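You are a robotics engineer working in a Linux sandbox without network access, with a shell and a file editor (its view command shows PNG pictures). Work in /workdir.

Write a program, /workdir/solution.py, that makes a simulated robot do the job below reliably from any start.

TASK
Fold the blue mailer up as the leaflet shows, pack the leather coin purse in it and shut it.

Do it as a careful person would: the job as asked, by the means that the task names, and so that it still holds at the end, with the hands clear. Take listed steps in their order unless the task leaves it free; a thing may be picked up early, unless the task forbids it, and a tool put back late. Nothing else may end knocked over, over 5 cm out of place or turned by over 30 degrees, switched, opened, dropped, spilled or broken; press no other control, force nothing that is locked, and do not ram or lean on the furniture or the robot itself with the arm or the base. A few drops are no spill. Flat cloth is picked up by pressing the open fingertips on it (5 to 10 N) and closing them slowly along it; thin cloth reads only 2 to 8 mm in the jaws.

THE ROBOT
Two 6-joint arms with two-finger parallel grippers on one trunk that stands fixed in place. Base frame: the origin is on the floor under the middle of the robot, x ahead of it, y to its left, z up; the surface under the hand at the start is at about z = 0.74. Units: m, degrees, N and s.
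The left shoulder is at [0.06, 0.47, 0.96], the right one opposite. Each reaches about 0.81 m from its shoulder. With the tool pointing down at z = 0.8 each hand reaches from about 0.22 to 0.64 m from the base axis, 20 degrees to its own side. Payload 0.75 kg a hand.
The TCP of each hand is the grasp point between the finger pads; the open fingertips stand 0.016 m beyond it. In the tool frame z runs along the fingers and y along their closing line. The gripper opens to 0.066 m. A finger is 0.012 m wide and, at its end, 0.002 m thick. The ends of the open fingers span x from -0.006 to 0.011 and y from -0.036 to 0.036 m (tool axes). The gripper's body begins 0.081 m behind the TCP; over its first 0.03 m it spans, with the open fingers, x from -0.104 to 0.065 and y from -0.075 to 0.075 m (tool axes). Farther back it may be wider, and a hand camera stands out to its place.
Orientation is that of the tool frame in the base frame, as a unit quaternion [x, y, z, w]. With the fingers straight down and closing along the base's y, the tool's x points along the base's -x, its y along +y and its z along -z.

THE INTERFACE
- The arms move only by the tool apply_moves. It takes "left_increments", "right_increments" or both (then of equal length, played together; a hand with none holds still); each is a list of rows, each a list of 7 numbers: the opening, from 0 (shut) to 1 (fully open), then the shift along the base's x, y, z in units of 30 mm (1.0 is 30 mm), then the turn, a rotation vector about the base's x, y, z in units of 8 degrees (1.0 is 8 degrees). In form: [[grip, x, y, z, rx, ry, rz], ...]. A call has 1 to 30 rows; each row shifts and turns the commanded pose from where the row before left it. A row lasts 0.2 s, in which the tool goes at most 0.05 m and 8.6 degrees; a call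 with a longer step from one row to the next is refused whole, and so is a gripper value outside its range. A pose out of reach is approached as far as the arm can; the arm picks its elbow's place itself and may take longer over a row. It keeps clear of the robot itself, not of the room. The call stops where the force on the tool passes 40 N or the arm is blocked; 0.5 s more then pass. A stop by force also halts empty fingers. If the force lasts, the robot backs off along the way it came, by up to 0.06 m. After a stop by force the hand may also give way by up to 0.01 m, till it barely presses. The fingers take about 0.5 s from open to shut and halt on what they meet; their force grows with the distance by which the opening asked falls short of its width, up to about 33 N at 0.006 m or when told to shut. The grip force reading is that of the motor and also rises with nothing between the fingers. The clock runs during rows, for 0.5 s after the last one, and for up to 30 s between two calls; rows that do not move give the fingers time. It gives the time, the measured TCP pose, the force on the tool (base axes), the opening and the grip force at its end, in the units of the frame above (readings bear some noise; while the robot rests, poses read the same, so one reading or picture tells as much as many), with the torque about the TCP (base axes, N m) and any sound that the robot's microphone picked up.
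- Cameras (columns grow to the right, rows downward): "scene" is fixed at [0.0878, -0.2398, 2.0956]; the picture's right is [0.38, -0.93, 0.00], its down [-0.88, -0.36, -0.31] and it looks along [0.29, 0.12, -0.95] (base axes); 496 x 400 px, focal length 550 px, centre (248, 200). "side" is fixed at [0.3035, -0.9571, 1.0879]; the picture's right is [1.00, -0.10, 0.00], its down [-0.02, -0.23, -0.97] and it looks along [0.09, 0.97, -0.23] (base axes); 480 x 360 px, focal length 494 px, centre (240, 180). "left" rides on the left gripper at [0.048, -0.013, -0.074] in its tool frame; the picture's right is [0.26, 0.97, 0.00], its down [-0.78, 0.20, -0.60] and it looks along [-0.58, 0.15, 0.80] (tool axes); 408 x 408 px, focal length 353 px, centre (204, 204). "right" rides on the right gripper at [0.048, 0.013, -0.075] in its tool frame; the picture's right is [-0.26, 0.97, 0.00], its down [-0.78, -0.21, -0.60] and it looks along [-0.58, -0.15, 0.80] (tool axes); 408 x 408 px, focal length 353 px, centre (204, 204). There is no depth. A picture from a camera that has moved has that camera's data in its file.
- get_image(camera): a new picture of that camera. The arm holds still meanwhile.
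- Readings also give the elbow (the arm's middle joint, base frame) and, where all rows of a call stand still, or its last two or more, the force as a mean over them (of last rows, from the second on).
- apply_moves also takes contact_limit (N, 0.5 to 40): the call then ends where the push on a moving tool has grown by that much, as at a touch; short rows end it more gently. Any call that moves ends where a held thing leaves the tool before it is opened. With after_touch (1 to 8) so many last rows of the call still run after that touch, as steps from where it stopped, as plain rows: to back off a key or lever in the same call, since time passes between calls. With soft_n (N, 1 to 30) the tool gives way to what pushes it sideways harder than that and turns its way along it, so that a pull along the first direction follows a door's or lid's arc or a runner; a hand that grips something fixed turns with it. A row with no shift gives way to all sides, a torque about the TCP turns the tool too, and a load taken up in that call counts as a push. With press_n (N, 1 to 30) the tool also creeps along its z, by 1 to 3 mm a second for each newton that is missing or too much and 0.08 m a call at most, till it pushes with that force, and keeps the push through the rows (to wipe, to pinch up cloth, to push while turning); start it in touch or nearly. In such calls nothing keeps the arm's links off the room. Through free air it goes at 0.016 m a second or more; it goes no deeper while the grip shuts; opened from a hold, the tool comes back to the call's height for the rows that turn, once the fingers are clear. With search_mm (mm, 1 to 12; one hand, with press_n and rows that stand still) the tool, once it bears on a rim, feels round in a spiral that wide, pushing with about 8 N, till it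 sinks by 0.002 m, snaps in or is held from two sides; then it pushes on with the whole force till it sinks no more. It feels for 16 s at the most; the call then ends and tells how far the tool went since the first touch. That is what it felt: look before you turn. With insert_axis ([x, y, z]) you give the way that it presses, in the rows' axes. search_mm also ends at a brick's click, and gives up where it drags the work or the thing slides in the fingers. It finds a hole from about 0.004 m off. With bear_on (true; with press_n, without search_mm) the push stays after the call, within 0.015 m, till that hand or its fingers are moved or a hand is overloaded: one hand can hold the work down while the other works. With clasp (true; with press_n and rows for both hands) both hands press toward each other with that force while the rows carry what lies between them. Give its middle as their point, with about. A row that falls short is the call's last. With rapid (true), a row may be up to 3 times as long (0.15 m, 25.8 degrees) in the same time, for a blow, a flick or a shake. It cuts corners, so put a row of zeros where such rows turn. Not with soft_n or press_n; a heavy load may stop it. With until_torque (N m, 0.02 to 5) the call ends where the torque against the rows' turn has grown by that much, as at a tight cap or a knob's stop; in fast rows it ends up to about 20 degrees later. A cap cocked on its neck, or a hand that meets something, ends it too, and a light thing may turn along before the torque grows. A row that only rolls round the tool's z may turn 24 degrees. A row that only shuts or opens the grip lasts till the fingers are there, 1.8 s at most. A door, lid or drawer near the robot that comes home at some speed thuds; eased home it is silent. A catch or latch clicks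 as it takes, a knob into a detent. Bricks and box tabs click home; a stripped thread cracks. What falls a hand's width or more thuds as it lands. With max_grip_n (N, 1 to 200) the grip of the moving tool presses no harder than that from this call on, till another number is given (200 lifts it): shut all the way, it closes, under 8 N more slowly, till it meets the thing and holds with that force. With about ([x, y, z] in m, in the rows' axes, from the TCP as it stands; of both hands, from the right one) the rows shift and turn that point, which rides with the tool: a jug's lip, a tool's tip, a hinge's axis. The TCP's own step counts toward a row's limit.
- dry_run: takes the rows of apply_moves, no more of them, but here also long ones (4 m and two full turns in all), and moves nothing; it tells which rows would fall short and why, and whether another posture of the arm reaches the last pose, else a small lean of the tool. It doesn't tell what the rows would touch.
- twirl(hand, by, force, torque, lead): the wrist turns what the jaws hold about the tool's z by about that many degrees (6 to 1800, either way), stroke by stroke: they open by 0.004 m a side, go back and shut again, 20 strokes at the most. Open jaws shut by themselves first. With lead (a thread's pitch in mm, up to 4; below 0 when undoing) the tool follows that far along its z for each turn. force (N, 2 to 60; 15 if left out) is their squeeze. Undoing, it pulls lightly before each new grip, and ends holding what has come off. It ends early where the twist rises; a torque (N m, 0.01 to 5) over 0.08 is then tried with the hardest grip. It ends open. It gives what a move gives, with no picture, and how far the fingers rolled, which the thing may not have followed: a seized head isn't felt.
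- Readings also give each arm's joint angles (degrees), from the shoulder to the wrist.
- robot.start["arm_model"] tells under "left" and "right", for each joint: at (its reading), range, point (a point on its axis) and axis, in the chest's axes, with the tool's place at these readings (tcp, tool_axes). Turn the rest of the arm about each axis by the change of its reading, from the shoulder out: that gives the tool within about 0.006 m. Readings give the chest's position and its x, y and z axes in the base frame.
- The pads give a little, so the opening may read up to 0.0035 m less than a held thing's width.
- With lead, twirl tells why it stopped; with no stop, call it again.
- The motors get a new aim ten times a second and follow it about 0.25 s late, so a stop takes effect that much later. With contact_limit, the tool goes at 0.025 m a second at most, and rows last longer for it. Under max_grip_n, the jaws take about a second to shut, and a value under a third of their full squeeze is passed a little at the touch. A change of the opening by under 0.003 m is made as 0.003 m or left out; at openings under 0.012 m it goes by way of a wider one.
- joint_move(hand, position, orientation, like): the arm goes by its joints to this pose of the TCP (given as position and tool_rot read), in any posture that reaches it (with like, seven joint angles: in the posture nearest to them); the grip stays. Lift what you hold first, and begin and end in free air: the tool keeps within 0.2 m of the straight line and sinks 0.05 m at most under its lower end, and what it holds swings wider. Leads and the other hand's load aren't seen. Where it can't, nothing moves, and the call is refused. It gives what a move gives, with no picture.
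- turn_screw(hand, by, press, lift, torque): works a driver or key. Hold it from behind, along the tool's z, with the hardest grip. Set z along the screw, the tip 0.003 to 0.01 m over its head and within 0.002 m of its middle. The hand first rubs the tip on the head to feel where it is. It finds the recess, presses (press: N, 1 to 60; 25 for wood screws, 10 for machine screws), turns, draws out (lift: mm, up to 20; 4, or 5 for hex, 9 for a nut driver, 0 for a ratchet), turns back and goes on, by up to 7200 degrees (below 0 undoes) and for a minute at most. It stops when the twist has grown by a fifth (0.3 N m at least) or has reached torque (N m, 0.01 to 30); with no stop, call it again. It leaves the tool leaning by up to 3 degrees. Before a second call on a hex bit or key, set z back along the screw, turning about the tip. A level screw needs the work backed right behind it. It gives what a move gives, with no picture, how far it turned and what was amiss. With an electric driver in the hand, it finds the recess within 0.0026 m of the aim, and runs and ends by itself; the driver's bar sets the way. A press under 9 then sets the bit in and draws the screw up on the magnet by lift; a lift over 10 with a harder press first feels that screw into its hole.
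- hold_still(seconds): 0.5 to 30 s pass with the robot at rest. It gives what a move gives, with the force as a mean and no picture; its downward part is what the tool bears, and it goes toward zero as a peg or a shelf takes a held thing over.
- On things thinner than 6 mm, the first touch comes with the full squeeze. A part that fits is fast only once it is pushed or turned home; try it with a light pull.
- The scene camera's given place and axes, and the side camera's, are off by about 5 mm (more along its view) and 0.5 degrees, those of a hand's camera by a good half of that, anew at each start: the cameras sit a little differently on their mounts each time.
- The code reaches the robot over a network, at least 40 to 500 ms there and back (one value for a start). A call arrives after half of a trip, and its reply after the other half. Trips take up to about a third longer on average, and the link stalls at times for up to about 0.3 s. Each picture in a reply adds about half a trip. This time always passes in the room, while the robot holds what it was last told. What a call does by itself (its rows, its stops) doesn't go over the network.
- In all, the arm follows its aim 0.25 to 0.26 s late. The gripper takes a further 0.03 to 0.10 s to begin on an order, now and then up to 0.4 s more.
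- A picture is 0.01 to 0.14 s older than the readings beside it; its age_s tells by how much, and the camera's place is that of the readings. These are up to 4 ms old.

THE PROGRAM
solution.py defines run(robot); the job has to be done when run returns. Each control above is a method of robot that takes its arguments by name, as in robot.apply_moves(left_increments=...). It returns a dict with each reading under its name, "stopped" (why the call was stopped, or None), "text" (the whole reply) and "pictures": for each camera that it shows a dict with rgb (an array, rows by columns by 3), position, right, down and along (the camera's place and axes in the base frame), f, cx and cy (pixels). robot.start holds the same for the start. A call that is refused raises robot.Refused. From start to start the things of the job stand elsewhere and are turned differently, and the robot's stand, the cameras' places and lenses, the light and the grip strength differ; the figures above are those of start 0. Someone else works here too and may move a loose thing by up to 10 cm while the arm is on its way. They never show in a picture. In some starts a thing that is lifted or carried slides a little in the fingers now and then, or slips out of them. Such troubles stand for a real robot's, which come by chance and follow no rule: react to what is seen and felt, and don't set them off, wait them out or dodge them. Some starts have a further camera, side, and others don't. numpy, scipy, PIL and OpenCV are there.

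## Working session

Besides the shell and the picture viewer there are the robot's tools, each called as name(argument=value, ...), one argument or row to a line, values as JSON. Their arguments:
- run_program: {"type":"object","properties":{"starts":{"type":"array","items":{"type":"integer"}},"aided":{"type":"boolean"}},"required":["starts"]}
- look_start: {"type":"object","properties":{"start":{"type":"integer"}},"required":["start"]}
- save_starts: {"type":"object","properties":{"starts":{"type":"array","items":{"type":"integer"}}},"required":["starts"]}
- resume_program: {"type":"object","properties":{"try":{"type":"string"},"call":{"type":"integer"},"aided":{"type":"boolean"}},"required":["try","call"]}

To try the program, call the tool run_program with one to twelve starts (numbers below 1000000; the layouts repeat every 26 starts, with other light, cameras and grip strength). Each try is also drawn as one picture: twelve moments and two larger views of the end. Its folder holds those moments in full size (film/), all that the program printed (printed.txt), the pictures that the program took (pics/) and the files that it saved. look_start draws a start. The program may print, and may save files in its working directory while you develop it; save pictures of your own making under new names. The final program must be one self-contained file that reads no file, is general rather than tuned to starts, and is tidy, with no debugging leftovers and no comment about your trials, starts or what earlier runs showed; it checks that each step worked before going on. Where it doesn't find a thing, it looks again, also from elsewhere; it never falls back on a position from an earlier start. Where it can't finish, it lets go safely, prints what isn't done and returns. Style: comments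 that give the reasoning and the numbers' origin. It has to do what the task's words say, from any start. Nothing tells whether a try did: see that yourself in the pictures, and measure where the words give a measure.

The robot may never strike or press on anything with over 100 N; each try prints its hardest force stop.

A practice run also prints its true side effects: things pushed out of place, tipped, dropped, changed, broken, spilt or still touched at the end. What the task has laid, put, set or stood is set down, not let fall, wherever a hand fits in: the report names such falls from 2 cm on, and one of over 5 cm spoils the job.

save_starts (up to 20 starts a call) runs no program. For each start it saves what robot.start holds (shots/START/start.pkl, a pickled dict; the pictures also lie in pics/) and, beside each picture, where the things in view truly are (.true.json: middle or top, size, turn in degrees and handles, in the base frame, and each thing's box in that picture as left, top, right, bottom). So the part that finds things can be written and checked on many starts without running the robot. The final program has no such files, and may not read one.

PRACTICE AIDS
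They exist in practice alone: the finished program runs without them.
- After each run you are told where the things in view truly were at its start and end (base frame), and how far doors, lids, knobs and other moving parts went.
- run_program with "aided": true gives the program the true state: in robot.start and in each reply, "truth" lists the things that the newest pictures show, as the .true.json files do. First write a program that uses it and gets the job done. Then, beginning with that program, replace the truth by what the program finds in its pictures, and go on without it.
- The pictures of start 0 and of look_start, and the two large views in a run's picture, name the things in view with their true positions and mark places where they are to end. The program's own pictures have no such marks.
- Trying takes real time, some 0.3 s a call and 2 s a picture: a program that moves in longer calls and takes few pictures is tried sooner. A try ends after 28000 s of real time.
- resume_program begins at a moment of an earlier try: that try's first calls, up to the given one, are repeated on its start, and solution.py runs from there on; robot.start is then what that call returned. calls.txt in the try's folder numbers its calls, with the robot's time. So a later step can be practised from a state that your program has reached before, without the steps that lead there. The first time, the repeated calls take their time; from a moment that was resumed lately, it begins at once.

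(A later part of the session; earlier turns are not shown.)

```bash
cd /workdir && cut -c1-190 runs/061_start3/out.txt
```

```text
265 resumed /workdir/runs/060_start3/state265.key
265 ===== 8 the left wall up t=0
269 hold r at [ 31.3 -50.7  29.3] err [0.3 0.5 0.3] F [ 2. -0. 17.] w1.8 back=80 front=89 LBE=88 LFE=89 RBE=89 RFE=87 | 410 -0 -89.5 
271 look [-0.  1.  0.] RBE+4 |  0.3s
275 engaged l at [-152.   -22.1    1.7] err [-1.   0.9  0. ] F [-19.  -9.   9.] w66.0  | 410 -0 -89.6 
276 peeled l at [-120.8  -26.4   58.5] err [ 1.8 -3.4 -2.5] F [-3. -2. -7.] w65.8  | 410 -1 -89.9 
282 engaged l at [-151.6  -22.1    2. ] err [-0.6  0.9  0.3] F [-20. -11.   6.] w66.0  | 410 -1 -89.9 
283 peeled l at [-136.6  -23.1   42.2] err [ 0.8 -0.1 -1. ] F [-5. -0. -7.] w66.0 LI=15 LO=6 LT=26 | 411 -1 -89.8 
284 up l at [-48.3 -17.6  69.7] err [ 0.2  0.4 -0.8] F [-12. -10.   3.] w50.0 LO=68 LT=70 | 411 -1 -89.9 
291 look [-0.8  0.7 -0.1] LT-5 LI+4 | front=86? LI=7 LO=34 LT=38 1.3s
295 hold r at [ 29.8 -50.4  27.8] err [-1.2  0.8 -1.2] F [ 1. -1. 14.] w1.8 front=89 | 411 -0 -89.4 
297 look [-0.5  1.1  0.1] LT-6 LI+3 |  0.2s
300 up l at [-49.8 -17.6  68.9] err [-1.3  0.4 -1.6] F [-9. -7.  2.] w50.0 LI=8 LO=86 LT=51 | 411 0 -89.3 
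307 look [-0.7  0.9 -0.2] LT-10 LI+9 | front=86? LI=7 LO=44 LT=38 1.4s
307 RESCUE
307 ===== 9 the right wall up t=646
311 hold l at [-30.8 -51.3  27.9] err [ 0.2 -0.1 -1.1] F [-5. -6. 16.] w1.9 front=90 LO=43 | 409 -0 -89.0 
313 look [-0.8  0.3 -0.1] RBE+3 |  0.3s
317 engaged r at [152.2 -22.8   3.8] err [ 1.2  0.2 -0.1] F [13. -4. 11.] w66.0  | 410 -0 -89.0 
318 peeled r at [122.1 -25.3  59.8] err [-3.1 -2.3 -1.6] F [ 0.  0. -7.] w65.8 RT=7 | 410 -0 -88.8 
324 engaged r at [151.1 -22.2   3.8] err [ 0.1  0.8 -0.1] F [16. -5.  9.] w66.0  | 410 -0 -89.0 
325 peeled r at [135.  -23.6  44.1] err [-3.3 -0.6 -1.5] F [ 2.  1. -7.] w66.0 RI=13 RO=12 RT=24 | 410 -0 -88.9 
326 up r at [ 48.  -17.   70.5] err [-0.5  1.  -0. ] F [ 8. -8.  3.] w50.0 RFE=88 RI=15 RO=72 RT=70 | 410 -0 -89.0 
333 look [-1.   0.9 -0. ] RT+6 RI-8 | front=85? RFE=87 RI=7 RO=36 RT=38 1.4s
333 RESCUE
333 ===== 10 the left wall rolled and locked t=696
337 hold r at [ 30.6 -48.7  28.3] err [-0.4  2.5 -0.7] F [ 3. -3. 15.] w1.8 back=79 front=89 | 413 1 -88.5 
339 look [-0.3  1.6 -0.1]  |  0.3s
341 over l at [-68.9 -18.4  48.6] err [-1.7 -0.4 -1.4] F [-11. -10.   4.] w44.8 LBE=94 LI=11 LO=90 LT=61 | 413 1 -88.5 
342 near l at [-77.5 -16.1  46. ] err [0.7 1.9 3. ] F [ 8.  9. -6.] w19.5 LBE=96 LFE=96 LI=15 LT=67 | 415 -1 -89.4 
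343 creased l at [-78.7 -14.8  44.9] err [1.8 3.2 6.4] F [-7. -7. 15.] w15.0 back=80 LBE=99 LFE=112 LT=76 | 415 -1 -89.6 
344 down l at [-78.5 -14.4  44.5] err [ 0.7  3.6 14. ] F [-22. -16.  21.] w14.3 LFE=122 LI=26 LT=79 | 415 -2 -89.7 
345 TEXT ['stopped in row 2 (left hand): the force on the tool passed its limit at 40 N (the readings are from after the stop); the commanded pose is now the measured one']
345 MISHAP the move was stopped in row 2 (left hand): the force on the tool passed its limit at 40 N (the readings are from after the stop); the commanded pose is now the measured one 
355 look [-1.1  1.1 -0. ] LO+9 LI-6 | back=82? front=85? LBE=88 LFE=89 LI=10 LO=52 LT=44 lid=-2? 1.3s
355 RESCUE
359 hold r at [ 30.7 -51.6  29. ] err [-0.3 -0.4  0. ] F [ 3. -3. 15.] w1.8 front=89 | 415 -2 -88.8 
361 look [-0.4  1.9 -0. ] LO+3 |  0.2s
363 over l at [-69.5 -18.4  48.5] err [-2.2 -0.4 -1.5] F [-10. -10.   2.] w43.9 LBE=92 LI=13 LO=90 LT=60 | 415 -1 -88.8 
364 TEXT ['stopped in row 4 (left hand): the held thing left the tool; the commanded pose is now the measured one']
365 near l at [-79.3 -17.2  43.1] err [-1.   0.8  0.1] F [-7. -7.  8.] w19.2 LBE=89 LI=17 LO=88 LT=81 | 417 -3 -89.4 
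366 creased l at [-77.8 -17.6  42. ] err [2.7 0.4 3.5] F [-8. -8. 12.] w15.3 back=84 front=88 LBE=94 LFE=91 LI=19 LO=91 LT=90 | 417 -4 -89.4 
367 down l at [-77.  -17.1  40.7] err [ 2.3  0.9 10.1] F [-17. -16.  18.] w15.3 LFE=98 LI=29 LT=94 | 417 -4 -89.4 
368 down l at [-77.4 -14.3  35.5] err [ 1.4  3.7 12.5] F [-18. -12.  19.] w13.0 back=86 LBE=91 LFE=89 LI=61 LT=98 | 417 -6 -89.7 
369 down l at [-75.8 -18.5  22.2] err [ 3.4 -0.5  5.2] F [-11.  -9.  11.] w18.1 LBE=89 LO=89 | 417 -5 -89.3 
370 pinched l at [-75.6 -18.3  22.2] err [ 7.9 -0.3  6.2] F [20. 10. -3.] w16.8  | 416 -5 -89.1 
371 slid l at [-75.6 -17.8  18.1] err [ 7.9  0.2 11.1] F [-2. -5. 22.] w18.1  | 416 -5 -89.0 
372 open l at [-78.  -18.6  19.1] err [ 5.  -0.6  9.1] F [ 2. -2. -4.] w22.6 LI=71 LT=92 | 416 -5 -88.6 
373 over l at [-84.6 -17.9  64.6] err [-2.1  0.1 -1.4] F [-2. -4. -7.] w3.9 LBE=88 LI=37 LO=52 LT=57 | 414 -4 -87.8 
374 pressed l at [-85.4 -16.8  46.7] err [-2.9  1.2 -2.3] F [10.  9. 24.] w3.7 LI=46 LO=46 LT=74 | 414 -4 -87.8 
383 look [-0.8  0.6 -0.1] LBE+6 LO+7 LT-52 LI+49 | back=84? front=86? LBE=82 LI=37 LT=57 lid=1? 2.5s
383 RESCUE
387 hold r at [ 30.8 -49.6  28.7] err [-0.2  1.6 -0.3] F [ 3. -1. 16.] w1.8 front=89 | 415 -3 -87.2 
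389 look [-0.1  0.4  0. ]  |  0.3s
391 over l at [-69.8 -18.1  47.7] err [-2.6 -0.1 -2.3] F [-11.  -9.   3.] w44.9 back=82 LBE=90 LO=90 | 415 -3 -87.1 
392 near l at [-79.6 -15.7  42.6] err [-1.3  2.3 -0.4] F [10. 10. -7.] w18.4 LBE=92 LI=43 LT=70 | 418 -5 -88.9 
393 creased l at [-80.1 -15.   41.1] err [0.4 3.  2.6] F [-13. -11.  10.] w14.9 LBE=94 LFE=100 LI=51 LT=84 | 418 -5 -88.9 
394 down l at [-79.4 -17.4  32.9] err [-0.2  0.6  2.4] F [-13.  -9.   8.] w16.1 back=84 LBE=91 LFE=90 LI=66 LT=92 | 418 -5 -88.9 
395 down l at [-78.7 -16.   28.8] err [0.  2.  5.8] F [-17. -10.  12.] w16.8 LT=94 | 418 -5 -88.9 
396 down l at [-78.6 -15.9  27.5] err [ 0.6  2.1 10.5] F [-19. -14.  16.] w16.9  | 418 -5 -88.9 
397 pinched l at [-79.5 -15.2  27.4] err [ 4.   2.8 11.4] F [ 9.  4. -2.] w14.9 LBE=89 LO=89 | 418 -5 -88.9 
398 slid l at [-78.5 -15.3  18.1] err [ 5.   2.7 11.1] F [ 2. -0. 21.] w18.0  | 418 -5 -88.9 
399 open l at [-78.8 -15.3  21.4] err [ 4.2  2.7 11.4] F [-5. -7. -3.] w21.9 LI=67 LT=91 | 418 -5 -88.8 
400 over l at [-82.1 -17.1  67.7] err [0.4 0.9 1.7] F [-2. -1. -7.] w2.3 LBE=88 LI=38 LO=52 LT=57 | 418 -5 -88.7 
401 pressed l at [-84.  -17.5  47.4] err [-1.5  0.5 -1.6] F [ 7.  7. 20.] w2.4 LI=48 LO=48 LT=72 | 418 -5 -88.7 
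408 look [-1.   0.7 -0.1] LO+7 LT-53 LI+49 | front=85? LBE=84 LI=38 LO=46 LT=57 1.4s
408 RESCUE
412 hold r at [ 30.  -50.5  28.6] err [-1.   0.7 -0.4] F [ 3. -5. 14.] w1.8 front=90 | 418 -4 -88.4 
414 look [-0.2  0.1  0.1]  |  0.2s
416 over l at [-70.4 -17.3  47.8] err [-3.2  0.7 -2.2] F [-12. -11.   3.] w44.2 back=82 LBE=90 LO=90 | 418 -4 -88.4 
417 TEXT ['stopped in row 4 (left hand): the held thing left the tool; the commanded pose is now the measured one']
418 near l at [-78.8 -17.6  42.7] err [-0.5  0.4 -0.3] F [-1.  1.  6.] w19.1 front=88 LI=40 LO=88 LT=72 | 419 -8 -89.1 
419 creased l at [-78.6 -17.8  40.1] err [1.9 0.2 1.6] F [-7. -8. 10.] w14.5 LBE=92 LI=57 LO=90 LT=87 | 419 -9 -89.1 
420 down l at [-78.5 -19.   31.6] err [ 0.7 -1.   1.1] F [-11. -10.   6.] w15.6 back=85 LBE=89 LI=66 LT=95 | 418 -8 -88.6 
421 down l at [-77.6 -17.7  27.4] err [1.2 0.3 4.4] F [-13. -11.  10.] w16.4  | 418 -8 -88.6 
422 down l at [-76.7 -17.5  26.2] err [2.6 0.6 9.2] F [-16. -12.  17.] w16.6 LI=70 LT=92 | 418 -8 -88.6 
423 pinched l at [-77.  -17.2  26.1] err [ 6.5  0.8 10.1] F [ 8.  2. -2.] w15.0 LI=67 LT=95 | 418 -8 -88.5 
424 slid l at [-76.1 -16.7  15.7] err [7.4 1.4 8.7] F [-1. -5. 22.] w18.5  | 418 -8 -88.6 
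425 open l at [-79.3 -19.2  15.5] err [ 3.7 -1.2  5.5] F [ 0. -4. -6.] w22.2 LI=74 LT=90 | 416 -7 -87.8 
426 over l at [-83.9 -19.1  64.2] err [-1.4 -1.1 -1.8] F [-2. -1. -7.] w2.2 LBE=88 LI=40 LO=52 LT=57 | 414 -5 -86.4 
427 pressed l at [-82.7 -16.9  47.2] err [-0.2  1.1 -1.8] F [11.  7. 24.] w2.4 LBE=92 LI=50 LO=49 LT=70 | 413 -6 -86.5 
436 look [-0.7  0.7 -0.1] LO+8 LT-56 LI+52 | front=86? LBE=83 LI=40 LO=45 LT=57 2.5s
436 RESCUE
436 FAILED four attempts did not get the left wall rolled and locked
```

```bash
cd /workdir && ls runs/060_start3 | head -30; ls bak; grep -n "def side" -A48 runs/060_start3/solution.py 2>/dev/null | head -90; grep -n "=====" runs/060_start21/out.txt
```

```text
calls.txt
film
film.png
log.pkl
looks.pkl
out.txt
pics
printed.txt
solution.py
state120.key
state120.pkl
state137.key
state137.pkl
state169.key
state169.pkl
state189.key
state189.pkl
state205.key
state205.pkl
state235.key
state235.pkl
state265.key
state265.pkl
state53.key
state53.pkl
state86.key
state86.pkl
d_steps_old.py
src_055
src_ctx7a
1322:    def side(self, hand):
1323-        """Raise a side wall, roll its inner wall over the ears and pinch the tab into its slot."""
1324-        rig, s = self.rig, SIDE[hand]
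1325-        outer, top, inner = (f"{hand} {name}" for name in ("outer", "top", "inner"))
1326-        for attempt in range(4):
1327-            edge = self.m.at(s * 185.5, -18, -1, inner)
1328-            self.note("edge %.0f" % (edge[2] - TABLE))
1329-            if edge[2] > TABLE + 6:
1330-                break
1331-            self.peel(hand, outer, inner, (s * 185.5, -18), (-s, 0), (0, 1), 0, self.m.fold[outer] + 22, {top: 22, inner: 22})
1332-            self.look()
1333-        else:
1334-            raise Failed("the side flap stays on the table")
1335-        self.loose |= {outer, top, inner}
1336-        u0, z0 = s * (edge - self.m.at(0, 0, 0)) @ self.m.frame()[0][:, 0], edge[2] - TABLE
1337-        def stop(finger, u, z, lean, gap):
1338-            """The outer (1) or inner (-1) fingertip at (u, z)."""
1339-            half = finger * gap / 2
1340-            return self.at(hand, u - half * cosd(lean), -18, z + half * sind(lean)), self.tilt(hand, lean, 0, -84), gap
1341-        low = max(1, z0 - 14)
1342-        self.go(**{hand: stop(1, u0 + 10, z0 + 14, 20, 50)})
1343-        rig.move(step=5, **{hand: [stop(1, u0 + 0.7 - 0.36 * (z0 - low), low, 20, 50)]})
1344-        self.note("under", hand)
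1345-        rig.move(step=8, wait=10, **{hand: [stop(1, u, z, 20, 50) for u, z in ((174, 14), (162, 31), (145, 46), (122, 58), (95, 63), (72, 62))
1346-                                            if z > low + 5]})
1347-        self.note("up", hand)
1348-        rig.move(**{hand: [stop(1, 120, 70, 20, 50), stop(1, 145, 110, 15, 46), stop(-1, 150, 110, 15, 46), stop(-1, 150, 64, 18, 46)]})
1349-        self.note("behind", hand)
1350-        def straddle(u, z, outer_z):
1351-            return stop(-1, u, z, np.degrees(np.arctan2(z - outer_z, 86.5 - u)), np.hypot(z - outer_z, 86.5 - u))
1352-        rig.move(step=10, **{hand: [stop(-1, 100, 66, 24, 46), straddle(48, 61, 39)]})
1353-        self.note("over", hand)
1354-        for part in (((47, 50, 35),), ((49, 40, 30), (54, 30, 25)), ((61, 24, 23),)):
1355-            rig.move(step=5, **{hand: [straddle(*p) for p in part]})
1356-            self.note("down", hand)
1357-
1358-    def lock(self, hand):
1359-        """Pinch the rolled wall low down, let the light grip slide down to draw the tab into the slot's mouth,
1360-        and press on the wall's top till the tab clicks home."""
1361-        rig, clicks = self.rig, self.rig.clicks
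1362-        R = self.tilt(hand, 0, 0, -90)
1363-        def stop(u, z, gap, down=0):
1364-            return self.at(hand, u, -14, z), R, gap, -down * UP
1365-        rig.move(step=5, **{hand: [stop(77, 15, 21)]})
1366-        self.note("low", hand)
1367-        rig.move(wait=3, **{hand: [stop(83, 15, 0)]})
1368-        self.note("pinched", hand)
1369-        rig.move(wait=2, grip=7, **{hand: [stop(83, 15, 0)]})
1370-        self.note("light", hand)
--
1384:    def side_wall(self, hand):
1385-        self.pinch_front(OTHER[hand])
1386-        self.side(hand)
1387-        self.clicked[hand] = self.lock(hand)
1388-        self.release_front()
1389-
1390-    # -------- the lid
1391-    def on_tuck(self, hand, lid, tuck, gap=0, back=0.0):
1392-        s, folds = SIDE[hand], {"lid": lid, "tuck": tuck}
1393-        frame = self.m.frame("tuck", folds)[0]
1394-        R = axes(frame @ (-s * cosd(15), -sind(15), 0), frame[:, 1])
1395-        return self.m.at(s * 54, 222, 0, "tuck", folds) - back * R[:, 2], R, gap
1396-
1397-    def bend_by_tuck(self, hand, gap, bent, rest):
1398-        """Take the tuck flap by its end, hold the lid and the flap at the angles bent, and let go at rest."""
1399-        rig = self.rig
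1400-        self.pinch_front(OTHER[hand])
1401-        start = self.m.fold["lid"], self.m.fold["tuck"]
1402-        self.loose |= {"lid", "tuck"}
1403-        self.go(**{hand: self.on_tuck(hand, *start, gap, 50)})
1404-        rig.move(wait=1, **{hand: [self.on_tuck(hand, *start, gap)]})
1405-        rig.move(wait=4, **{hand: [self.on_tuck(hand, *start)]})
1406-        self.note("gripped", hand)
1407-        rig.move(step=10, **{hand: [self.on_tuck(hand, *angles) for angles in np.linspace(start, bent, 19)[1:]]})
1408-        rig.robot.hold_still(seconds=15)
1409-        self.note("bent", hand)
1410-        rig.move(step=10, **{hand: [self.on_tuck(hand, *angles) for angles in np.linspace(bent, rest, 9)]})
1411-        rig.move(wait=3, **{hand: [self.on_tuck(hand, *rest, 20)]})
1412-        rig.move(**{hand: [self.on_tuck(hand, *rest, 20, 55)]})
1413-        self.m.fold["lid"], self.m.fold["tuck"] = rest
1414-        self.release_front()
1415-
1416-    def crease_tuck(self):
1417-        self.bend_by_tuck("right", 36, (0, 130), (0, 70))
1418-
1419-    def open_lid(self):
1420-        tuck = self.m.fold["tuck"]
1421-        self.bend_by_tuck("right", 22, (-62, tuck), (-30, tuck))
1422-
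1423-    def sweep(self, hand, panel, radii, heights, leans, give, top):
5:53 ===== 0 the purse out of the way t=109
15:73 ===== 1 the lid off the table t=138
26:107 ===== 2 the back wall up t=206
33:124 ===== 3 the front wall creased t=263
42:156 ===== 4 the front wall half up t=346
49:176 ===== 5 the front wall up t=403
56:192 ===== 6 the left ears in t=451
69:222 ===== 7 the right ears in t=524
82:252 ===== 8 the left wall rolled and locked t=596
```

```bash
cd /workdir && cat tab.py; sed -n '/===== 8/,$p' runs/060_start21/out.txt | cut -c1-170 | head -50
```

```text
import pickle,sys,numpy as np
def load(name):
    L=[]
    with open(f'runs/{name}/log.pkl','rb') as f:
        while True:
            try: L.append(pickle.load(f))
            except EOFError: return L
def show(name,side,a,b):
    for n,nm,kw,r in load(name)[1:]:
        if a<=n<=b and 'truth' in r and nm!='get_image':
            T={t['name']:t for t in r['truth']}
            try: o,t,i=(T[f'blue mailer {side} {k}']['now'] for k in ('outer wall','wall top','inner wall'))
            except KeyError: continue
            A=np.radians(np.cumsum([o,t,i]));Ls=np.array([47.6,5.6,48.3])
            print(n,'%.1f %.1f %.1f'%(o,t,i),'tab u %.2f z %.2f'%(87+Ls@np.cos(A),Ls@np.sin(A)),'w%.1f'%(r[side+'_width']*1000),'CLICK' if 'click' in r['text'] else '')
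if __name__=='__main__': show(sys.argv[1],sys.argv[2],int(sys.argv[3]),int(sys.argv[4]))
252 ===== 8 the left wall rolled and locked t=596
256 hold r at [ 31.1 -50.6  27.4] err [ 0.1  0.6 -1.6] F [ 2. -2. 17.] w2.0 back=78 front=90 LBE=91 LFE=84 RBE=90 RFE=86 | 416 -4 -90.7 
258 look [ 0.6  0.4 -0. ]  | back=78 front=90 LBE=91 LFE=84 RBE=90 RFE=86 0.3s
258 edge 1 
262 engaged l at [-154.3  -23.4    2.1] err [-3.3 -0.4 -0.1] F [-16.  -7.  15.] w65.9 back=78 front=89 LBE=91 LFE=84 RBE=90 RFE=86 | 416 -4 -90.7 
263 peeled l at [-118.1  -26.    59.9] err [ 2.6 -3.  -4.6] F [-10. -10.   1.] w65.9 back=78 front=90 LBE=91 LFE=84 LT=9 RBE=90 RFE=86 | 417 -4 -90.9 
268 look [ 0.4  0.6 -0. ] LT-7 LI+5 | back=78 front=90 LBE=91 LFE=84 LT=10? RBE=90 RFE=86 0.8s
268 edge 9 
270 under l at [-162.7  -16.9    8.9] err [-3.5  1.1 -0.6] F [-12. -13.  10.] w50.3 back=78 front=90 LBE=91 LFE=84 LI=-3 LT=3 RBE=90 RFE=86 | 417 -4 -90.8 
271 up l at [-47.6 -18.   70. ] err [ 0.9  0.  -0.5] F [-10. -10.   2.] w49.9 back=78 front=90 LBE=91 LFE=84 LI=14 LT=10 RBE=90 RFE=86 | 418 -6 -91.8 
272 behind l at [-172.2  -17.8   57. ] err [-0.3  0.2  0.1] F [2. 2. 5.] w45.6 back=78 front=89 LBE=91 LFE=84 LI=14 LT=10 RBE=90 RFE=86 | 418 -6 -91.8 
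273 over l at [-67.  -18.   49.6] err [ 0.2 -0.  -0.4] F [-8. -8.  5.] w45.6 back=78 front=89 LBE=91 LFE=84 LI=14 LT=10 RBE=90 RFE=86 | 418 -6 -91.8 
274 down l at [-66.8 -17.8  42.2] err [-0.   0.2 -0.3] F [-11. -10.   2.] w41.7 back=78 front=89 LBE=91 LFE=87 LI=14 LT=10 RBE=90 RFE=86 | 418 -6 -91.8 
275 down l at [-69.7 -17.9  27.1] err [ 0.5  0.1 -0.4] F [-11.  -9.   2.] w32.8 back=78 front=89 LBE=91 LFE=88 LI=14 LT=10 RBE=90 RFE=86 | 418 -5 -91.8 
276 down l at [-73.4 -18.   22.6] err [ 0.3 -0.  -0.9] F [-13. -11.   2.] w25.7 back=78 front=89 LBE=91 LFE=87 LI=14 LT=10 RBE=90 RFE=86 | 419 -5 -91.8 
277 low l at [-76.8 -14.6  14.3] err [ 0.2 -0.6 -0.7] F [-13. -12.   2.] w20.7 back=78 front=89 LBE=91 LFE=86 LI=14 LT=10 RBE=90 RFE=86 | 419 -5 -91.8 
278 pinched l at [-83.6 -13.6  13.5] err [-0.6  0.4 -1.5] F [15. 15. -2.] w1.2 back=78 front=90 LBE=91 LFE=89 LI=14 LT=10 RBE=90 RFE=86 | 418 -6 -91.8 
279 light l at [-84.  -13.8  13.6] err [-1.   0.2 -1.4] F [15. 13. -1.] w2.0 back=78 front=90 LBE=91 LFE=88 LI=14 LT=10 RBE=90 RFE=86 | 418 -5 -91.8 
280 slid l at [-84.9 -14.6   1.7] err [-1.9 -0.6 -2.3] F [ 2.  1. 19.] w2.3 back=78 front=92 LBE=91 LFE=87 LI=14 LT=10 RBE=90 RFE=86 | 418 -6 -91.9 
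281 open l at [-86.8 -16.2   2.1] err [-3.8 -2.2 -3.9] F [ 2.  1. -8.] w21.8 back=78 front=91 LBE=91 LFE=84 LI=14 LT=10 RBE=90 RFE=86 | 418 -5 -91.9 
282 over l at [-83.6 -12.4  66.3] err [-1.1  1.6  0.3] F [ 0. -0. -7.] w3.9 back=78 front=90 LBE=91 LFE=84 LI=14 LT=10 RBE=90 RFE=86 | 418 -5 -91.9 
283 pressed l at [-87.3 -19.8  29.7] err [ -4.8  -5.8 -19.3] F [6. 3. 7.] w2.3 back=78 front=90 LBE=91 LFE=85 LI=14 LT=10 RBE=90 RFE=86 | 417 -4 -91.2 
284 off l at [-90.5 -21.   38.9] err [ -8.   -7.  -36.1] F [ 13.  12. -26.] w3.9 back=78 front=87 LBE=91 LFE=80 LI=14 LT=10 RBE=90 RFE=86 RO=2 | 418 -2 -91.4 2
285 TEXT ['stopped in row 2 (left hand): the held thing left the tool; the commanded pose is now the measured one']
287 TEXT ['stopped in row 3 (left hand): the held thing left the tool; the commanded pose is now the measured one']
294 look [0.5 0.3 0. ] RFE+13 | back=77? front=70? LBE=91 LFE=84 LI=14 LT=10 RBE=90 RFE=72 2.7s
294 RESCUE
298 hold r at [ 28.3 -50.3  29.5] err [-2.7  0.9  0.5] F [ 1. -2. 14.] w2.0 back=75 front=90 LBE=91 LFE=84 LI=14 LT=10? RBE=90 RFE=72 | 415 -9 -95.0 
300 look [0.5 0.7 0. ] front-19 | back=75 front=90 LBE=91 LFE=84 LI=14 LT=10? RBE=90 RFE=72 0.3s
300 RESCUE
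300 edge 22 
302 under l at [-154.8  -17.3   15.8] err [-1.1  0.7 -0.3] F [-8. -8.  6.] w49.9 back=75 front=90 LBE=91 LFE=84 LI=14 LT=10 RBE=90 RFE=72 | 415 -9 -95.0 
303 up l at [-47.2 -17.5  70.7] err [1.3 0.5 0.1] F [ -9. -10.   3.] w49.9 back=75 front=90 LBE=91 LFE=88 LI=36 LO=72 LT=51 RBE=90 RFE=72 | 415 -9 -94.9 
304 behind l at [-171.5  -17.6   56.7] err [ 0.3  0.4 -0.2] F [1. 2. 4.] w46.0 back=75 front=90 LBE=91 LFE=84 LI=18 LO=36 LT=27 RBE=90 RFE=72 | 415 -9 -94.9 
305 over l at [-68.3 -17.1  49.4] err [-1.1  0.9 -0.6] F [-10. -11.   7.] w46.0 back=75 front=90 LBE=94 LFE=90 LI=29 LO=90 LT=48 RBE=90 RFE=72 | 415 -9 -94.9 
306 down l at [-68.1 -16.2  43.9] err [-1.4  1.8  1.4] F [-10. -11.   4.] w43.3 back=75 front=90 LBE=96 LFE=91 LI=35 LO=91 LT=56 RBE=90 RFE=72 | 415 -9 -95.1 
307 down l at [-72.4 -13.7  32.9] err [-2.2  4.3  5.4] F [-13. -12.   7.] w30.4 back=76 front=89 LBE=96 LFE=98 LI=68 LO=91 LT=58 RBE=90 RFE=72 | 416 -10 -95.3 
308 down l at [-75.2 -13.7  27.5] err [-1.4  4.3  4. ] F [-14. -12.   7.] w23.8 back=76 front=90 LBE=93 LFE=92 LI=97 LO=91 LT=49 RBE=90 RFE=72 | 416 -11 -95.7 
309 TEXT ['stopped in row 2 (left hand): the held thing left the tool; the commanded pose is now the measured one']
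310 low l at [-73.2 -12.7  22.7] err [3.8 1.3 7.7] F [-10. -11.  12.] w19.1 back=76 front=88 LBE=91 LFE=90 LI=109 LO=90 LT=47 RBE=90 RFE=72 | 415 -14 -95.6 
311 pinched l at [-77.5 -13.4  20.2] err [5.5 0.6 5.2] F [ 8.  6. -3.] w7.0 back=77 front=88 LBE=90 LFE=90 LI=126 LO=91 LT=53 RBE=90 RFE=72 | 415 -15 -95.4 
312 light l at [-77.6 -13.8  20.2] err [5.4 0.2 5.2] F [ 8.  4. -4.] w6.6 back=78 front=88 LBE=90 LFE=90 LI=125 LO=91 LT=54 RBE=90 RFE=72 | 415 -15 -95.2 
313 slid l at [-77.6 -13.5  19.8] err [ 5.4  0.5 15.8] F [ 3.  0. 37.] w6.6 back=79 front=88 LBE=90 LFE=90 LI=123 LO=90 LT=57 RBE=90 RFE=72 | 414 -15 -95.3 
314 open l at [-79.3 -13.8  18.3] err [ 3.7  0.3 12.3] F [9. 7. 1.] w21.8 back=80 front=88 LBE=90 LFE=90 LI=120 LO=90 LT=49 RBE=90 RFE=72 | 414 -15 -95.2 
315 over l at [-83.4 -14.2  64.5] err [-0.9 -0.2 -1.5] F [ 3.  2. -7.] w2.3 back=79 front=88 LBE=87 LFE=86 LI=71 LO=52 LT=29 RBE=90 RFE=72 | 413 -14 -93.9 
316 pressed l at [-83.6 -14.2  50. ] err [-1.1 -0.2  1. ] F [ 8.  8. 29.] w2.0 back=80 front=88 LBE=89 LFE=85 LI=85 LO=48 LT=34 RBE=90 RFE=72 | 413 -14 -94.1 
317 off l at [-84.6 -13.6  71.8] err [-2.1  0.4 -3.2] F [-0. -0. -7.] w2.3 back=80 front=88 LBE=84 LFE=84 LI=71 LO=45 LT=30 RBE=90 RFE=72 | 412 -14 -94.0 
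325 look [ 0.3 -0.1  0.1] LBE+8 LO+63 LT+17 LI+63 | back=80? front=87? LBE=84 LFE=84 LI=71 LO=45 LT=30 RBE=90 RFE=72 1.7s
325 RESCUE
329 hold r at [ 30.  -49.3  28.3] err [-1.   1.9 -0.7] F [-0.  2. 14.] w2.0 back=80 front=89 LBE=84 LFE=85 LI=71 LO=45 LT=31? RBE=90 RFE=72 | 415 -14 -94.2 
```

```bash
cd /workdir && grep -l "click" runs/*/out.txt | tr '\n' ' '; ls bak/src_055; grep -n "def side" -A50 bak/d_steps_old.py | cut -c1-170 | head -80
```

```text
runs/048_start20/out.txt runs/049_start20/out.txt runs/051_start20/out.txt a_arm.py
b_model.py
d_steps.py
dev.py
dev2.py
302:    def side(self, hand):
303-        """Raise a side wall, roll its inner wall over the ears and pinch the tab into its slot."""
304-        rig, s = self.rig, SIDE[hand]
305-        outer, top, inner = (f"{hand} {name}" for name in ("outer", "top", "inner"))
306-        self.pinch_front(OTHER[hand])
307-        for attempt in range(4):
308-            self.look()
309-            edge = self.m.at(s * 185.5, -18, -1, inner)
310-            self.note("edge %.0f" % (edge[2] - TABLE))
311-            if edge[2] > TABLE + 6:
312-                break
313-            self.peel(hand, outer, inner, (s * 185.5, -18), (-s, 0), (0, 1), 0, 22, {top: 22, inner: 22})
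314-        u0, z0 = s * (edge - self.m.at(0, 0, 0)) @ self.m.frame()[0][:, 0], edge[2] - TABLE
315-        def stop(finger, u, z, lean, gap):
316-            """The outer (1) or inner (-1) fingertip at (u, z)."""
317-            half = finger * gap / 2
318-            return self.at(hand, u - half * cosd(lean), -18, z + half * sind(lean)), self.tilt(hand, lean, 0, -90), gap
319-        low = max(1, z0 - 14)
320-        self.go(**{hand: stop(1, u0 + 10, z0 + 14, 20, 50)})
321-        rig.move(step=5, **{hand: [stop(1, u0 + 0.7 - 0.36 * (z0 - low), low, 20, 50)]})
322-        self.note("under", hand)
323-        rig.move(step=8, wait=10, **{hand: [stop(1, u, z, 20, 50) for u, z in ((174, 14), (162, 31), (145, 46), (122, 58), (95, 63), (72, 62))
324-                                            if z > low + 5]})
325-        self.note("up", hand)
326-        rig.move(**{hand: [stop(1, 120, 70, 20, 50), stop(1, 145, 110, 15, 46), stop(-1, 150, 110, 15, 46), stop(-1, 150, 64, 18, 46)]})
327-        self.note("behind", hand)
328-        def straddle(u, z, outer_z):
329-            return stop(-1, u, z, np.degrees(np.arctan2(z - outer_z, 86.5 - u)), np.hypot(z - outer_z, 86.5 - u))
330-        rig.move(step=10, **{hand: [stop(-1, 100, 66, 24, 46), straddle(48, 61, 39)]})
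331-        self.note("over", hand)
332-        for part in (((47, 50, 35),), ((49, 40, 30), (54, 30, 25)), ((61, 24, 23),)):
333-            rig.move(step=5, **{hand: [straddle(*p) for p in part]})
334-            self.note("down", hand)
335-
336-    def lock(self, hand):
337-        """Pinch the rolled wall low down, let the light grip slide down to draw the tab into the slot's mouth,
338-        and press on the wall's top till the tab clicks home."""
339-        rig, clicks = self.rig, self.rig.clicks
340-        R = self.tilt(hand, 0, 0, -90)
341-        def stop(u, z, gap, down=0):
342-            return self.at(hand, u, -14, z), R, gap, -down * UP
343-        rig.move(step=5, **{hand: [stop(77, 15, 21)]})
344-        self.note("low", hand)
345-        rig.move(wait=3, **{hand: [stop(83, 15, 0)]})
346-        self.note("pinched", hand)
347-        rig.move(wait=2, grip=7, **{hand: [stop(83, 15, 0)]})
348-        self.note("light", hand)
349-        rig.move(step=3, wait=2, **{hand: [stop(83, 4, 0, 16)]})
350-        self.note("slid", hand)
351-        rig.move(wait=2, grip=200, **{hand: [stop(83, 6, 0), stop(83, 6, 22)]})
352-        self.note("open", hand)
```

```bash
cd /workdir && for r in 049_start20 051_start20; do echo $r; grep -E " (up|behind|over|down|low|pinched|light|slid|open|pressed|off) |click" runs/$r/out.txt | sed -E 's/(back|front|lid|tuck)=[-0-9?]+ ?//g' | cut -c1-165 | head -26; done
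```

```text
049_start20
195 low l at [-78.8 -15.2  14.1] err [-1.8 -1.2 -0.9] F [-12. -11.   8.] w20.0 LBE=90? LFE=90? LI=68 LO=90 LT=93 RBE=59 RFE=90 | 391 -4 -91.2 
196 pinched l at [-84.1 -13.6  14.3] err [-1.1  0.4 -0.7] F [13. 12. -5.] w7.0 LBE=90? LFE=90? LI=109 LO=90 LT=71 RBE=59 RFE=90 | 392 -5 -91.6 
197 light l at [-84.2 -13.7  14.4] err [-1.2  0.3 -0.6] F [13. 11. -6.] w7.0 LBE=90? LFE=90? LI=109 LO=90 LT=71 RBE=59 RFE=90 | 392 -5 -91.6 
198 TEXT ['heard: click']
198 slid l at [-84.5 -12.8   6.3] err [-1.5  1.2  2.3] F [ 3.  3. 22.] w7.4 LBE=90? LFE=90? LI=95 LO=90 LT=86 RBE=59 RFE=90 | 392 -5 -91.5 
199 open l at [-87.2 -15.    3.3] err [-4.2 -1.  -2.7] F [-3. -2. -5.] w22.2 LBE=90? LFE=90? LI=94 LO=89 LT=85 RBE=59 RFE=90 | 391 -4 -91.1 
200 over l at [-84.4 -12.4  65.7] err [-1.9  1.6 -0.3] F [-1. -1. -6.] w2.2 LBE=90? LFE=90? LI=94 LO=89 LT=85 RBE=59 RFE=90 | 391 -4 -91.0 
201 pressed l at [-83.8 -12.6  50. ] err [-1.3  1.4  1. ] F [ 5.  4. 29.] w2.2 LBE=90? LFE=90? LI=87 LO=91 LT=92 RBE=59 RFE=90 | 391 -4 -91.0 
202 off l at [-83.6 -12.4  72.9] err [-1.1  1.6 -2.1] F [-3. -2. -6.] w2.2 LBE=90? LFE=90? LI=87 LO=89 LT=93 RBE=59 RFE=90 | 391 -4 -90.7 
210 pinched l at [-31.2 -52.9  25.1] err [-0.2 -1.7 -3.9] F [-1. -2. 14.] w1.5 LBE=90? LFE=90? LI=87 LO=89 LT=93 RBE=59 RFE=90 | 390 -3 -91.4 
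224 pinched l at [-33.2 -54.6  23.9] err [-2.2 -3.4 -5.1] F [-0. -3. 14.] w1.5 LBE=90? LFE=90? LI=87 LO=89 LT=92 RBE=100 RFE=90 | 387 -3 -91.7 
255 up r at [ 39.8 -11.3  91.5] err [-8.7  6.7 21. ] F [ 9. -8.  1.] w50.0 LBE=90? LFE=90? LI=87 LO=89 LT=92 RBE=100 RFE=90 | 388 -3 -92.3 
256 behind r at [163.8 -12.   78.1] err [-8.1  6.  21.2] F [-2.  1.  4.] w45.9 LBE=90? LFE=90? LI=87 LO=89 LT=92 RBE=100 RFE=90 | 388 -3 -92.3 
257 over r at [ 58.8 -11.6  70.2] err [-8.4  6.4 20.2] F [ 8. -6.  3.] w45.9 LBE=90? LFE=90? LI=87 LO=89 LT=92 RBE=100 RFE=90 | 387 -3 -92.3 
258 down r at [ 58.3 -12.   62.7] err [-8.4  6.  20.2] F [10. -8.  2.] w41.8 LBE=90? LFE=90? LI=87 LO=89 LT=92 RBE=100 RFE=90 | 388 -3 -92.3 
259 down r at [ 61.5 -11.7  48.5] err [-8.7  6.3 21. ] F [11. -8.  2.] w32.9 LBE=90? LFE=90? LI=87 LO=89 LT=92 RBE=100 RFE=90 | 388 -3 -92.3 
260 down r at [ 68.4 -11.4  43.6] err [-8.8  6.6 20.6] F [12. -9.  2.] w18.1 LBE=90? LFE=90? LI=87 LO=89 LT=92 RBE=100 RFE=90 | 388 -3 -92.3 
261 low r at [68.2 -6.2 36.7] err [-8.8  7.8 21.7] F [ 11. -10.   3.] w21.5 LBE=90? LFE=90? LI=87 LO=89 LT=92 RBE=100 RFE=90 | 387 -3 -92.4 
262 pinched r at [73.8 -6.9 35.2] err [-9.2  7.1 20.2] F [-14.  10.  -6.] w0.0 LBE=90? LFE=90? LI=87 LO=89 LT=92 RBE=100 RFE=90 | 387 -3 -92.4 
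263 light r at [73.9 -6.9 35.4] err [-9.1  7.1 20.4] F [-14.   8.  -6.] w0.0 LBE=90? LFE=90? LI=87 LO=89 LT=92 RBE=100 RFE=90 | 387 -3 -92.4 
264 slid r at [ 85.3 -14.8   6.7] err [ 2.2 -0.8  2.7] F [ 1. -1.  5.] w0.0 LBE=90? LFE=90? LI=87 LO=89 LT=92 RBE=100 RFE=44 | 388 -3 -92.4 
265 open r at [ 80.5 -11.7  21.3] err [-2.5  2.3 15.3] F [-1.  2. -7.] w21.8 LBE=90? LFE=90? LI=87 LO=89 LT=92 RBE=100 RFE=54 | 387 -3 -92.4 
266 over r at [72.6 -5.9 87.3] err [-9.9  8.1 21.3] F [ 0. -0. -7.] w1.9 LBE=90? LFE=90? LI=87 LO=89 LT=92 RBE=100 RFE=69 | 387 -3 -92.4 
267 pressed r at [ 84.1 -14.2  49.6] err [ 1.6 -0.2  0.6] F [-1.  1.  4.] w1.9 LBE=90? LFE=90? LI=87 LO=89 LT=92 RBE=100 RFE=69 | 387 -3 -92.4 
268 off r at [71.8 -5.1 97.8] err [-10.7   8.9  22.8] F [-1. -1. -7.] w1.9 LBE=90? LFE=90? LI=87 LO=89 LT=92 RBE=100 RFE=69 | 387 -3 -92.4 
051_start20
228 pinched l at [-30.7 -51.7  25.8] err [ 0.3 -0.5 -3.2] F [ 0. -3. 12.] w1.5 LBE=89 LFE=89 LI=87 LO=89 LT=92 RBE=86 RFE=90 | 393 -5 -91.2 1
238 up r at [ 51.1 -17.2  68.6] err [ 2.6  0.8 -1.9] F [12. -5.  4.] w50.3 LBE=89 LFE=89 LI=87 LO=89 LT=92 RBE=90 RFE=91 RI=8 RO=91 RT=34 | 394 -4 -91.4 
239 behind r at [171.9 -18.7  55.8] err [-0.  -0.7 -1.1] F [-2.  1.  6.] w45.9 LBE=89 LFE=89 LI=87 LO=89 LT=92 RBE=86 RFE=90 RO=48 RT=16 | 394 -4 -91.4 
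240 over r at [ 68.4 -17.   50.6] err [1.1 1.  0.6] F [ 9. -6.  6.] w45.9 LBE=89 LFE=89 LI=87 LO=89 LT=92 RBE=90 RFE=90 RI=11 RO=90 RT=61 | 394 -4 -91.4 
241 down r at [ 66.  -17.1  44.2] err [-0.7  0.9  1.7] F [ 9. -7.  4.] w42.2 LBE=89 LFE=89 LI=87 LO=89 LT=92 RBE=90 RFE=90 RI=11 RO=90 RT=77 | 394 -4 -91.4 
242 down r at [ 69.6 -16.4  30.2] err [-0.6  1.6  2.7] F [ 8. -3.  6.] w33.3 LBE=89 LFE=89 LI=87 LO=89 LT=92 RBE=90 RFE=90 RI=20 RO=90 RT=101 | 394 -4 -91.4 
243 down r at [ 72.3 -14.6  27.1] err [-1.4  3.4  3.6] F [12. -8.  5.] w24.1 LBE=89 LFE=89 LI=87 LO=89 LT=92 RBE=90 RFE=90 RI=39 RO=90 RT=101 | 395 -3 -90.7 
244 low r at [ 73.9 -13.   16.7] err [-3.1  1.   1.7] F [11. -8.  4.] w21.1 LBE=89 LFE=89 LI=87 LO=89 LT=92 RBE=90 RFE=90 RI=56 RO=90 RT=101 | 396 -2 -90.5 
245 pinched r at [ 80.5 -12.8  17.3] err [-2.5  1.2  2.3] F [-15.   9.  -5.] w7.0 LBE=89 LFE=89 LI=87 LO=89 LT=92 RBE=90 RFE=90 RI=108 RO=90 RT=73 | 396 -2 -90.6 
246 light r at [ 80.5 -12.9  17.4] err [-2.5  1.1  2.4] F [-13.   8.  -7.] w7.0 LBE=89 LFE=89 LI=87 LO=89 LT=92 RBE=90 RFE=90 RI=108 RO=90 RT=73 | 396 -2 -90.5 
247 TEXT ['heard: click']
247 slid r at [ 80.7 -12.4  14.3] err [-2.3  1.6 10.3] F [ 5. -4. 28.] w7.0 LBE=89 LFE=89 LI=87 LO=89 LT=92 RBE=89 RFE=89 RI=94 RO=90 RT=87 | 396 -2 -90.7 
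248 open r at [ 82.  -10.9  14.2] err [-1.   3.1  8.2] F [-4.  2. -1.] w22.2 LBE=89 LFE=89 LI=87 LO=89 LT=92 RBE=89 RFE=89 RI=92 RO=89 RT=87 | 396 -2 -90.7 
249 over r at [ 84.2 -11.8  66.6] err [1.7 2.2 0.6] F [-1.  2. -7.] w2.2 LBE=89 LFE=89 LI=87 LO=89 LT=92 RBE=89 RFE=89 RI=92 RO=89 RT=87 | 396 -2 -90.6 
250 pressed r at [ 82.7 -12.2  49. ] err [ 0.2  1.8 -0. ] F [-8.  6. 24.] w2.2 LBE=89 LFE=89 LI=87 LO=89 LT=92 RBE=90 RFE=90 RI=84 RO=90 RT=95 | 396 -2 -90.7 
251 off r at [ 86.1 -11.8  76.7] err [3.6 2.2 1.7] F [-0. -0. -7.] w2.2 LBE=89 LFE=89 LI=87 LO=89 LT=92 RBE=89 RFE=89 RI=84 RO=89 RT=95 | 396 -2 -90.8 
```

```bash
cd /workdir && sed -n '/===== 2/,/===== 3/p' runs/060_start3/out.txt | cut -c1-170; echo; sed -n '/===== 6/,/===== 7/p' runs/060_start3/out.txt | cut -c1-170; echo; grep -E " (up|behind|over|down|low|pinched) " runs/048_start20/out.txt | cut -c1-190 | head -9;  grep -E " (up|behind|over|down|low|pinched) " runs/051_start20/out.txt | grep -o "back=[0-9?]*" | tr '\n' ' '
```

```text
120 ===== 2 the back wall up t=207
123 hold r at [118.4  -6.4   5. ] err [-0.6  1.6  4. ] F [ 1. -1. 29.] w0.0 back=28 | 373 76 -90.9 
125 look [-0.1  0.2 -0.1]  | back=28 0.4s
127 under l at [-68.5 185.   44. ] err [-0.3  2.1  0.9] F [ 9. 31. -6.] w0.0 back=28 | 373 75 -90.9 
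129 folded l at [-68.2 -41.3  63.8] err [-0.   2.2  1.1] F [-0.  4.  7.] w0.0 back=139? LBE=-3 lid=14 RBE=-4 | 373 75 -90.8 
130 folded l at [-68.2 -41.3  63.8] err [-0.   2.2  1.1] F [-0.  4.  7.] w0.0 back=143? LBE=-10 lid=13 RBE=-10 | 373 75 -90.7 
137 look [ 0.2  0.7 -0.1]  | back=82? lid=3? 2.8s
137 ===== 3 the front wall creased t=260

205 ===== 6 the left ears in t=438
209 hold r at [ 30.5 -51.4  28.5] err [-0.5 -0.2 -0.5] F [ 2. -4. 15.] w1.8 back=78 front=89 | 409 -2 -90.6 
211 look [-0.2  0.9 -0. ]  | back=78 front=89 0.3s
213 swept l at [-93.3 -49.2   9.7] err [-0.5 -1.5 -2.1] F [-7. -8.  7.] w43.7 back=78 front=90 LFE=82 | 409 -2 -90.6 
214 squeezed l at [-72.2 -45.5  21.8] err [-1.8  1.  -2.2] F [1. 3. 3.] w12.4 back=78 front=90 LFE=149 | 409 -2 -90.7 
215 squeezed l at [-72.2 -45.5  21.8] err [-1.8  1.  -2.2] F [1. 3. 3.] w12.4 back=78 front=90 LFE=150 | 409 -2 -90.6 
220 look [-0.5  1.  -0.1] front+27 | back=78 front=90 LFE=89 0.8s
220 RESCUE
222 swept l at [-94.1  49.7  14.5] err [-1.3 -0.1 -1.2] F [1. 3. 3.] w44.0 back=89 front=90 LBE=80 LFE=89 | 409 -2 -90.5 
223 squeezed l at [-72.8  49.2  22.8] err [-2.4 -0.2 -2.4] F [ -6. -11.   6.] w12.4 back=87 front=90 LBE=146 LFE=89 | 409 -2 -90.5 
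224 squeezed l at [-72.8  49.2  22.8] err [-2.4 -0.2 -2.4] F [ -6. -11.   6.] w12.4 back=84 front=90 LBE=148 LFE=89 | 409 -2 -90.5 
229 look [-0.6  1.2 -0.1] LBE+3 | back=82 front=90 LBE=88 LFE=89 0.8s
235 look [-0.8  0.5 -0.1]  | back=81? front=85? LBE=88 LFE=89 0.2s
235 ===== 7 the right ears in t=504

208 over l at [-84.8 -13.5  61.2] err [-1.8  0.5 -0.8] F [13. 10. -5.] w0.0 back=84 front=90 LBE=89? LFE=89? LI=103 LO=90 LT=76 RBE=59 RFE=90 | 391 -4 -90.4 
back=90 back=90? back=90 back=90 back=90 back=90 back=90 back=90 back=90 back=90 
```

```bash
cd /workdir && for r in 060_start3 060_start8 060_start12; do echo $r; sed -n '/===== 8/,$p' runs/$r/out.txt | grep -E " (up|over|down|low|pinched|slid|pressed|off) " | grep LO= | sed -E 's/(R[A-Z]+|front|lid|tuck)=[-0-9?]+ ?//g; s/at \[[^]]*\] //; s/\|.*//' | cut -c1-130 | head -11; done;  grep -E " (up|over|down|low|pinched) l" runs/04[5-7]_start20/out.txt | sed -E 's/(R[A-Z]+|front|lid|tuck)=[-0-9?]+ ?//g; s/at \[[^]]*\] //; s/\|.*//;s/runs.//;s/_start20.out.txt//' | cut -c1-130 | tail -22
```

```text
060_start3
312 up l err [ 0.6  0.3 -0.6] F [-11. -10.   3.] w50.0 back=79 LBE=88 LFE=88 LI=44 LO=68 LT=45 
314 over l err [-1.7  0.5 -1.2] F [-9. -9.  5.] w46.0 back=79 LBE=91 LFE=90 LI=34 LO=90 LT=40 
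315 down l err [-1.6  0.8  0.6] F [-10. -10.   4.] w42.0 back=80 LBE=91 LFE=92 LI=43 LO=91 LT=47 
316 down l err [-0.9  2.5  2.2] F [-14. -10.   6.] w32.8 back=80 LBE=94 LFE=96 LI=56 LO=91 LT=69 
317 down l err [-1.3  2.4  0.5] F [-4. -3.  6.] w23.9 back=81 LBE=93 LFE=90 LI=81 LO=90 LT=67 
318 low l err [0.3 0.3 0.1] F [-14. -12.   5.] w20.2 back=81 LBE=90 LFE=89 LI=90 LO=89 LT=70 
319 pinched l err [ 0.6  1.2 -0.2] F [16. 12. -8.] w6.9 back=81 LBE=90 LFE=90 LI=111 LO=90 LT=69 
321 slid l err [0.2 1.7 9.5] F [ 1. -0. 31.] w6.9 back=82 LBE=90 LFE=90 LI=109 LO=90 LT=71 
323 over l err [-0.3  1.9  2.2] F [ 2.  2. -5.] w3.9 back=82 LBE=88 LFE=89 LI=62 LO=51 LT=39 
324 pressed l err [-2.   2.  -0.7] F [ 6.  4. 21.] w4.0 back=82 LBE=89 LFE=89 LI=76 LO=47 LT=45 
325 off l err [-1.   2.5  0.8] F [-3. -3. -7.] w3.9 back=83 LBE=85 LFE=89 LI=62 LO=45 LT=39 
060_start8
293 up l err [-4.1  0.9 -2.3] F [-15.  -9.   2.] w50.5 back=80 LBE=91 LFE=91 LI=7 LO=91 LT=33 
295 over l err [-0.7  2.2 -0.4] F [-10.  -7.   5.] w45.6 back=80 LBE=94 LFE=91 LI=11 LO=91 LT=62 
296 down l err [0.1 2.5 1.5] F [-9. -7.  4.] w42.9 back=80 LBE=94 LFE=90 LI=18 LO=90 LT=70 
297 down l err [-0.   3.   2.2] F [-11.  -7.   6.] w32.7 back=81 LBE=96 LFE=92 LI=50 LO=91 LT=77 
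298 down l err [-0.   2.2  0.7] F [-13.  -8.   5.] w24.3 back=81 LBE=93 LFE=90 LI=74 LO=90 LT=75 
299 low l err [1.4 0.3 0.4] F [-13.  -9.   5.] w20.5 back=81 LBE=90 LFE=89 LI=84 LO=89 LT=76 
300 pinched l err [ 1.9  1.2 -0.2] F [14.  8. -7.] w7.2 back=82 LBE=90 LFE=90 LI=110 LO=90 LT=70 
302 slid l err [1.7 1.6 2.4] F [ 3.  1. 20.] w7.6 back=82 LBE=90 LFE=90 LI=107 LO=90 LT=73 
304 over l err [-0.   3.2  2.3] F [-3. -1. -7.] w2.7 back=82 LBE=87 LFE=86 LI=62 LO=52 LT=41 
305 pressed l err [-0.2  2.4  1.1] F [ 7.  7. 24.] w2.7 back=83 LBE=89 LFE=86 LI=74 LO=48 LT=47 
306 off l err [-1.   2.8 -1.4] F [-2. -1. -7.] w2.7 back=83 LBE=86 LFE=85 LI=62 LO=46 LT=41 
060_start12
343 up l err [-0.2  1.5  0.1] F [-9. -8.  2.] w49.9 back=79 LBE=87 LFE=88 LI=28 LO=68 LT=61 
345 over l err [-0.3  0.8 -0.9] F [-7. -5.  5.] w46.0 back=79 LBE=92 LFE=90 LI=22 LO=90 LT=55 
346 down l err [-1.   2.   0.2] F [-10.  -8.   4.] w42.1 back=80 LBE=93 LFE=91 LI=29 LO=90 LT=64 
347 down l err [-2.   3.7  2. ] F [-14.  -9.   7.] w30.8 back=80 LBE=95 LFE=93 LI=59 LO=91 LT=72 
348 down l err [-1.4  2.4  0.9] F [-11.  -8.   4.] w25.0 back=81 LBE=93 LFE=90 LI=76 LO=90 LT=72 
349 low l err [-0.2  0.8  2. ] F [-13. -10.   4.] w19.5 back=81 LBE=93 LFE=90 LI=89 LO=90 LT=72 
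350 pinched l err [0.5 2.6 1.6] F [14. 11. -6.] w7.0 back=81 LBE=90 LFE=90 LI=111 LO=90 LT=70 
352 slid l err [0.9 2.9 3.9] F [ 3.  2. 23.] w7.0 back=82 LBE=90 LFE=90 LI=109 LO=90 LT=71 
354 over l err [1.4 1.8 6. ] F [-3. -2. -5.] w2.0 back=82 LBE=87 LFE=86 LI=62 LO=51 LT=40 
355 pressed l err [ 0.3 -0.   1. ] F [ 2.  1. 22.] w2.3 back=83 LBE=88 LFE=85 LI=76 LO=49 LT=44 
356 off l err [0.6 2.3 2.7] F [-1. -0. -7.] w2.0 back=83 LBE=82 LFE=85 LI=62 LO=46 LT=40 
045:206 up l err [-0.3  0.4 -2.4] F [-3. -2. -6.] w30.0 back=84 LBE=89 LFE=89 LI=106 LO=90 LT=72 
045:209 over l err [-0.4  0.1 -0.5] F [14. 11. -3.] w0.0 back=84 LBE=89 LFE=89 LI=105 LO=90 LT=72 
047:195 low l err [-1.1 -0.8  3.1] F [-13. -12.  13.] w20.0 back=84 LBE=90 LFE=90 LI=70 LO=90 LT=92 
```

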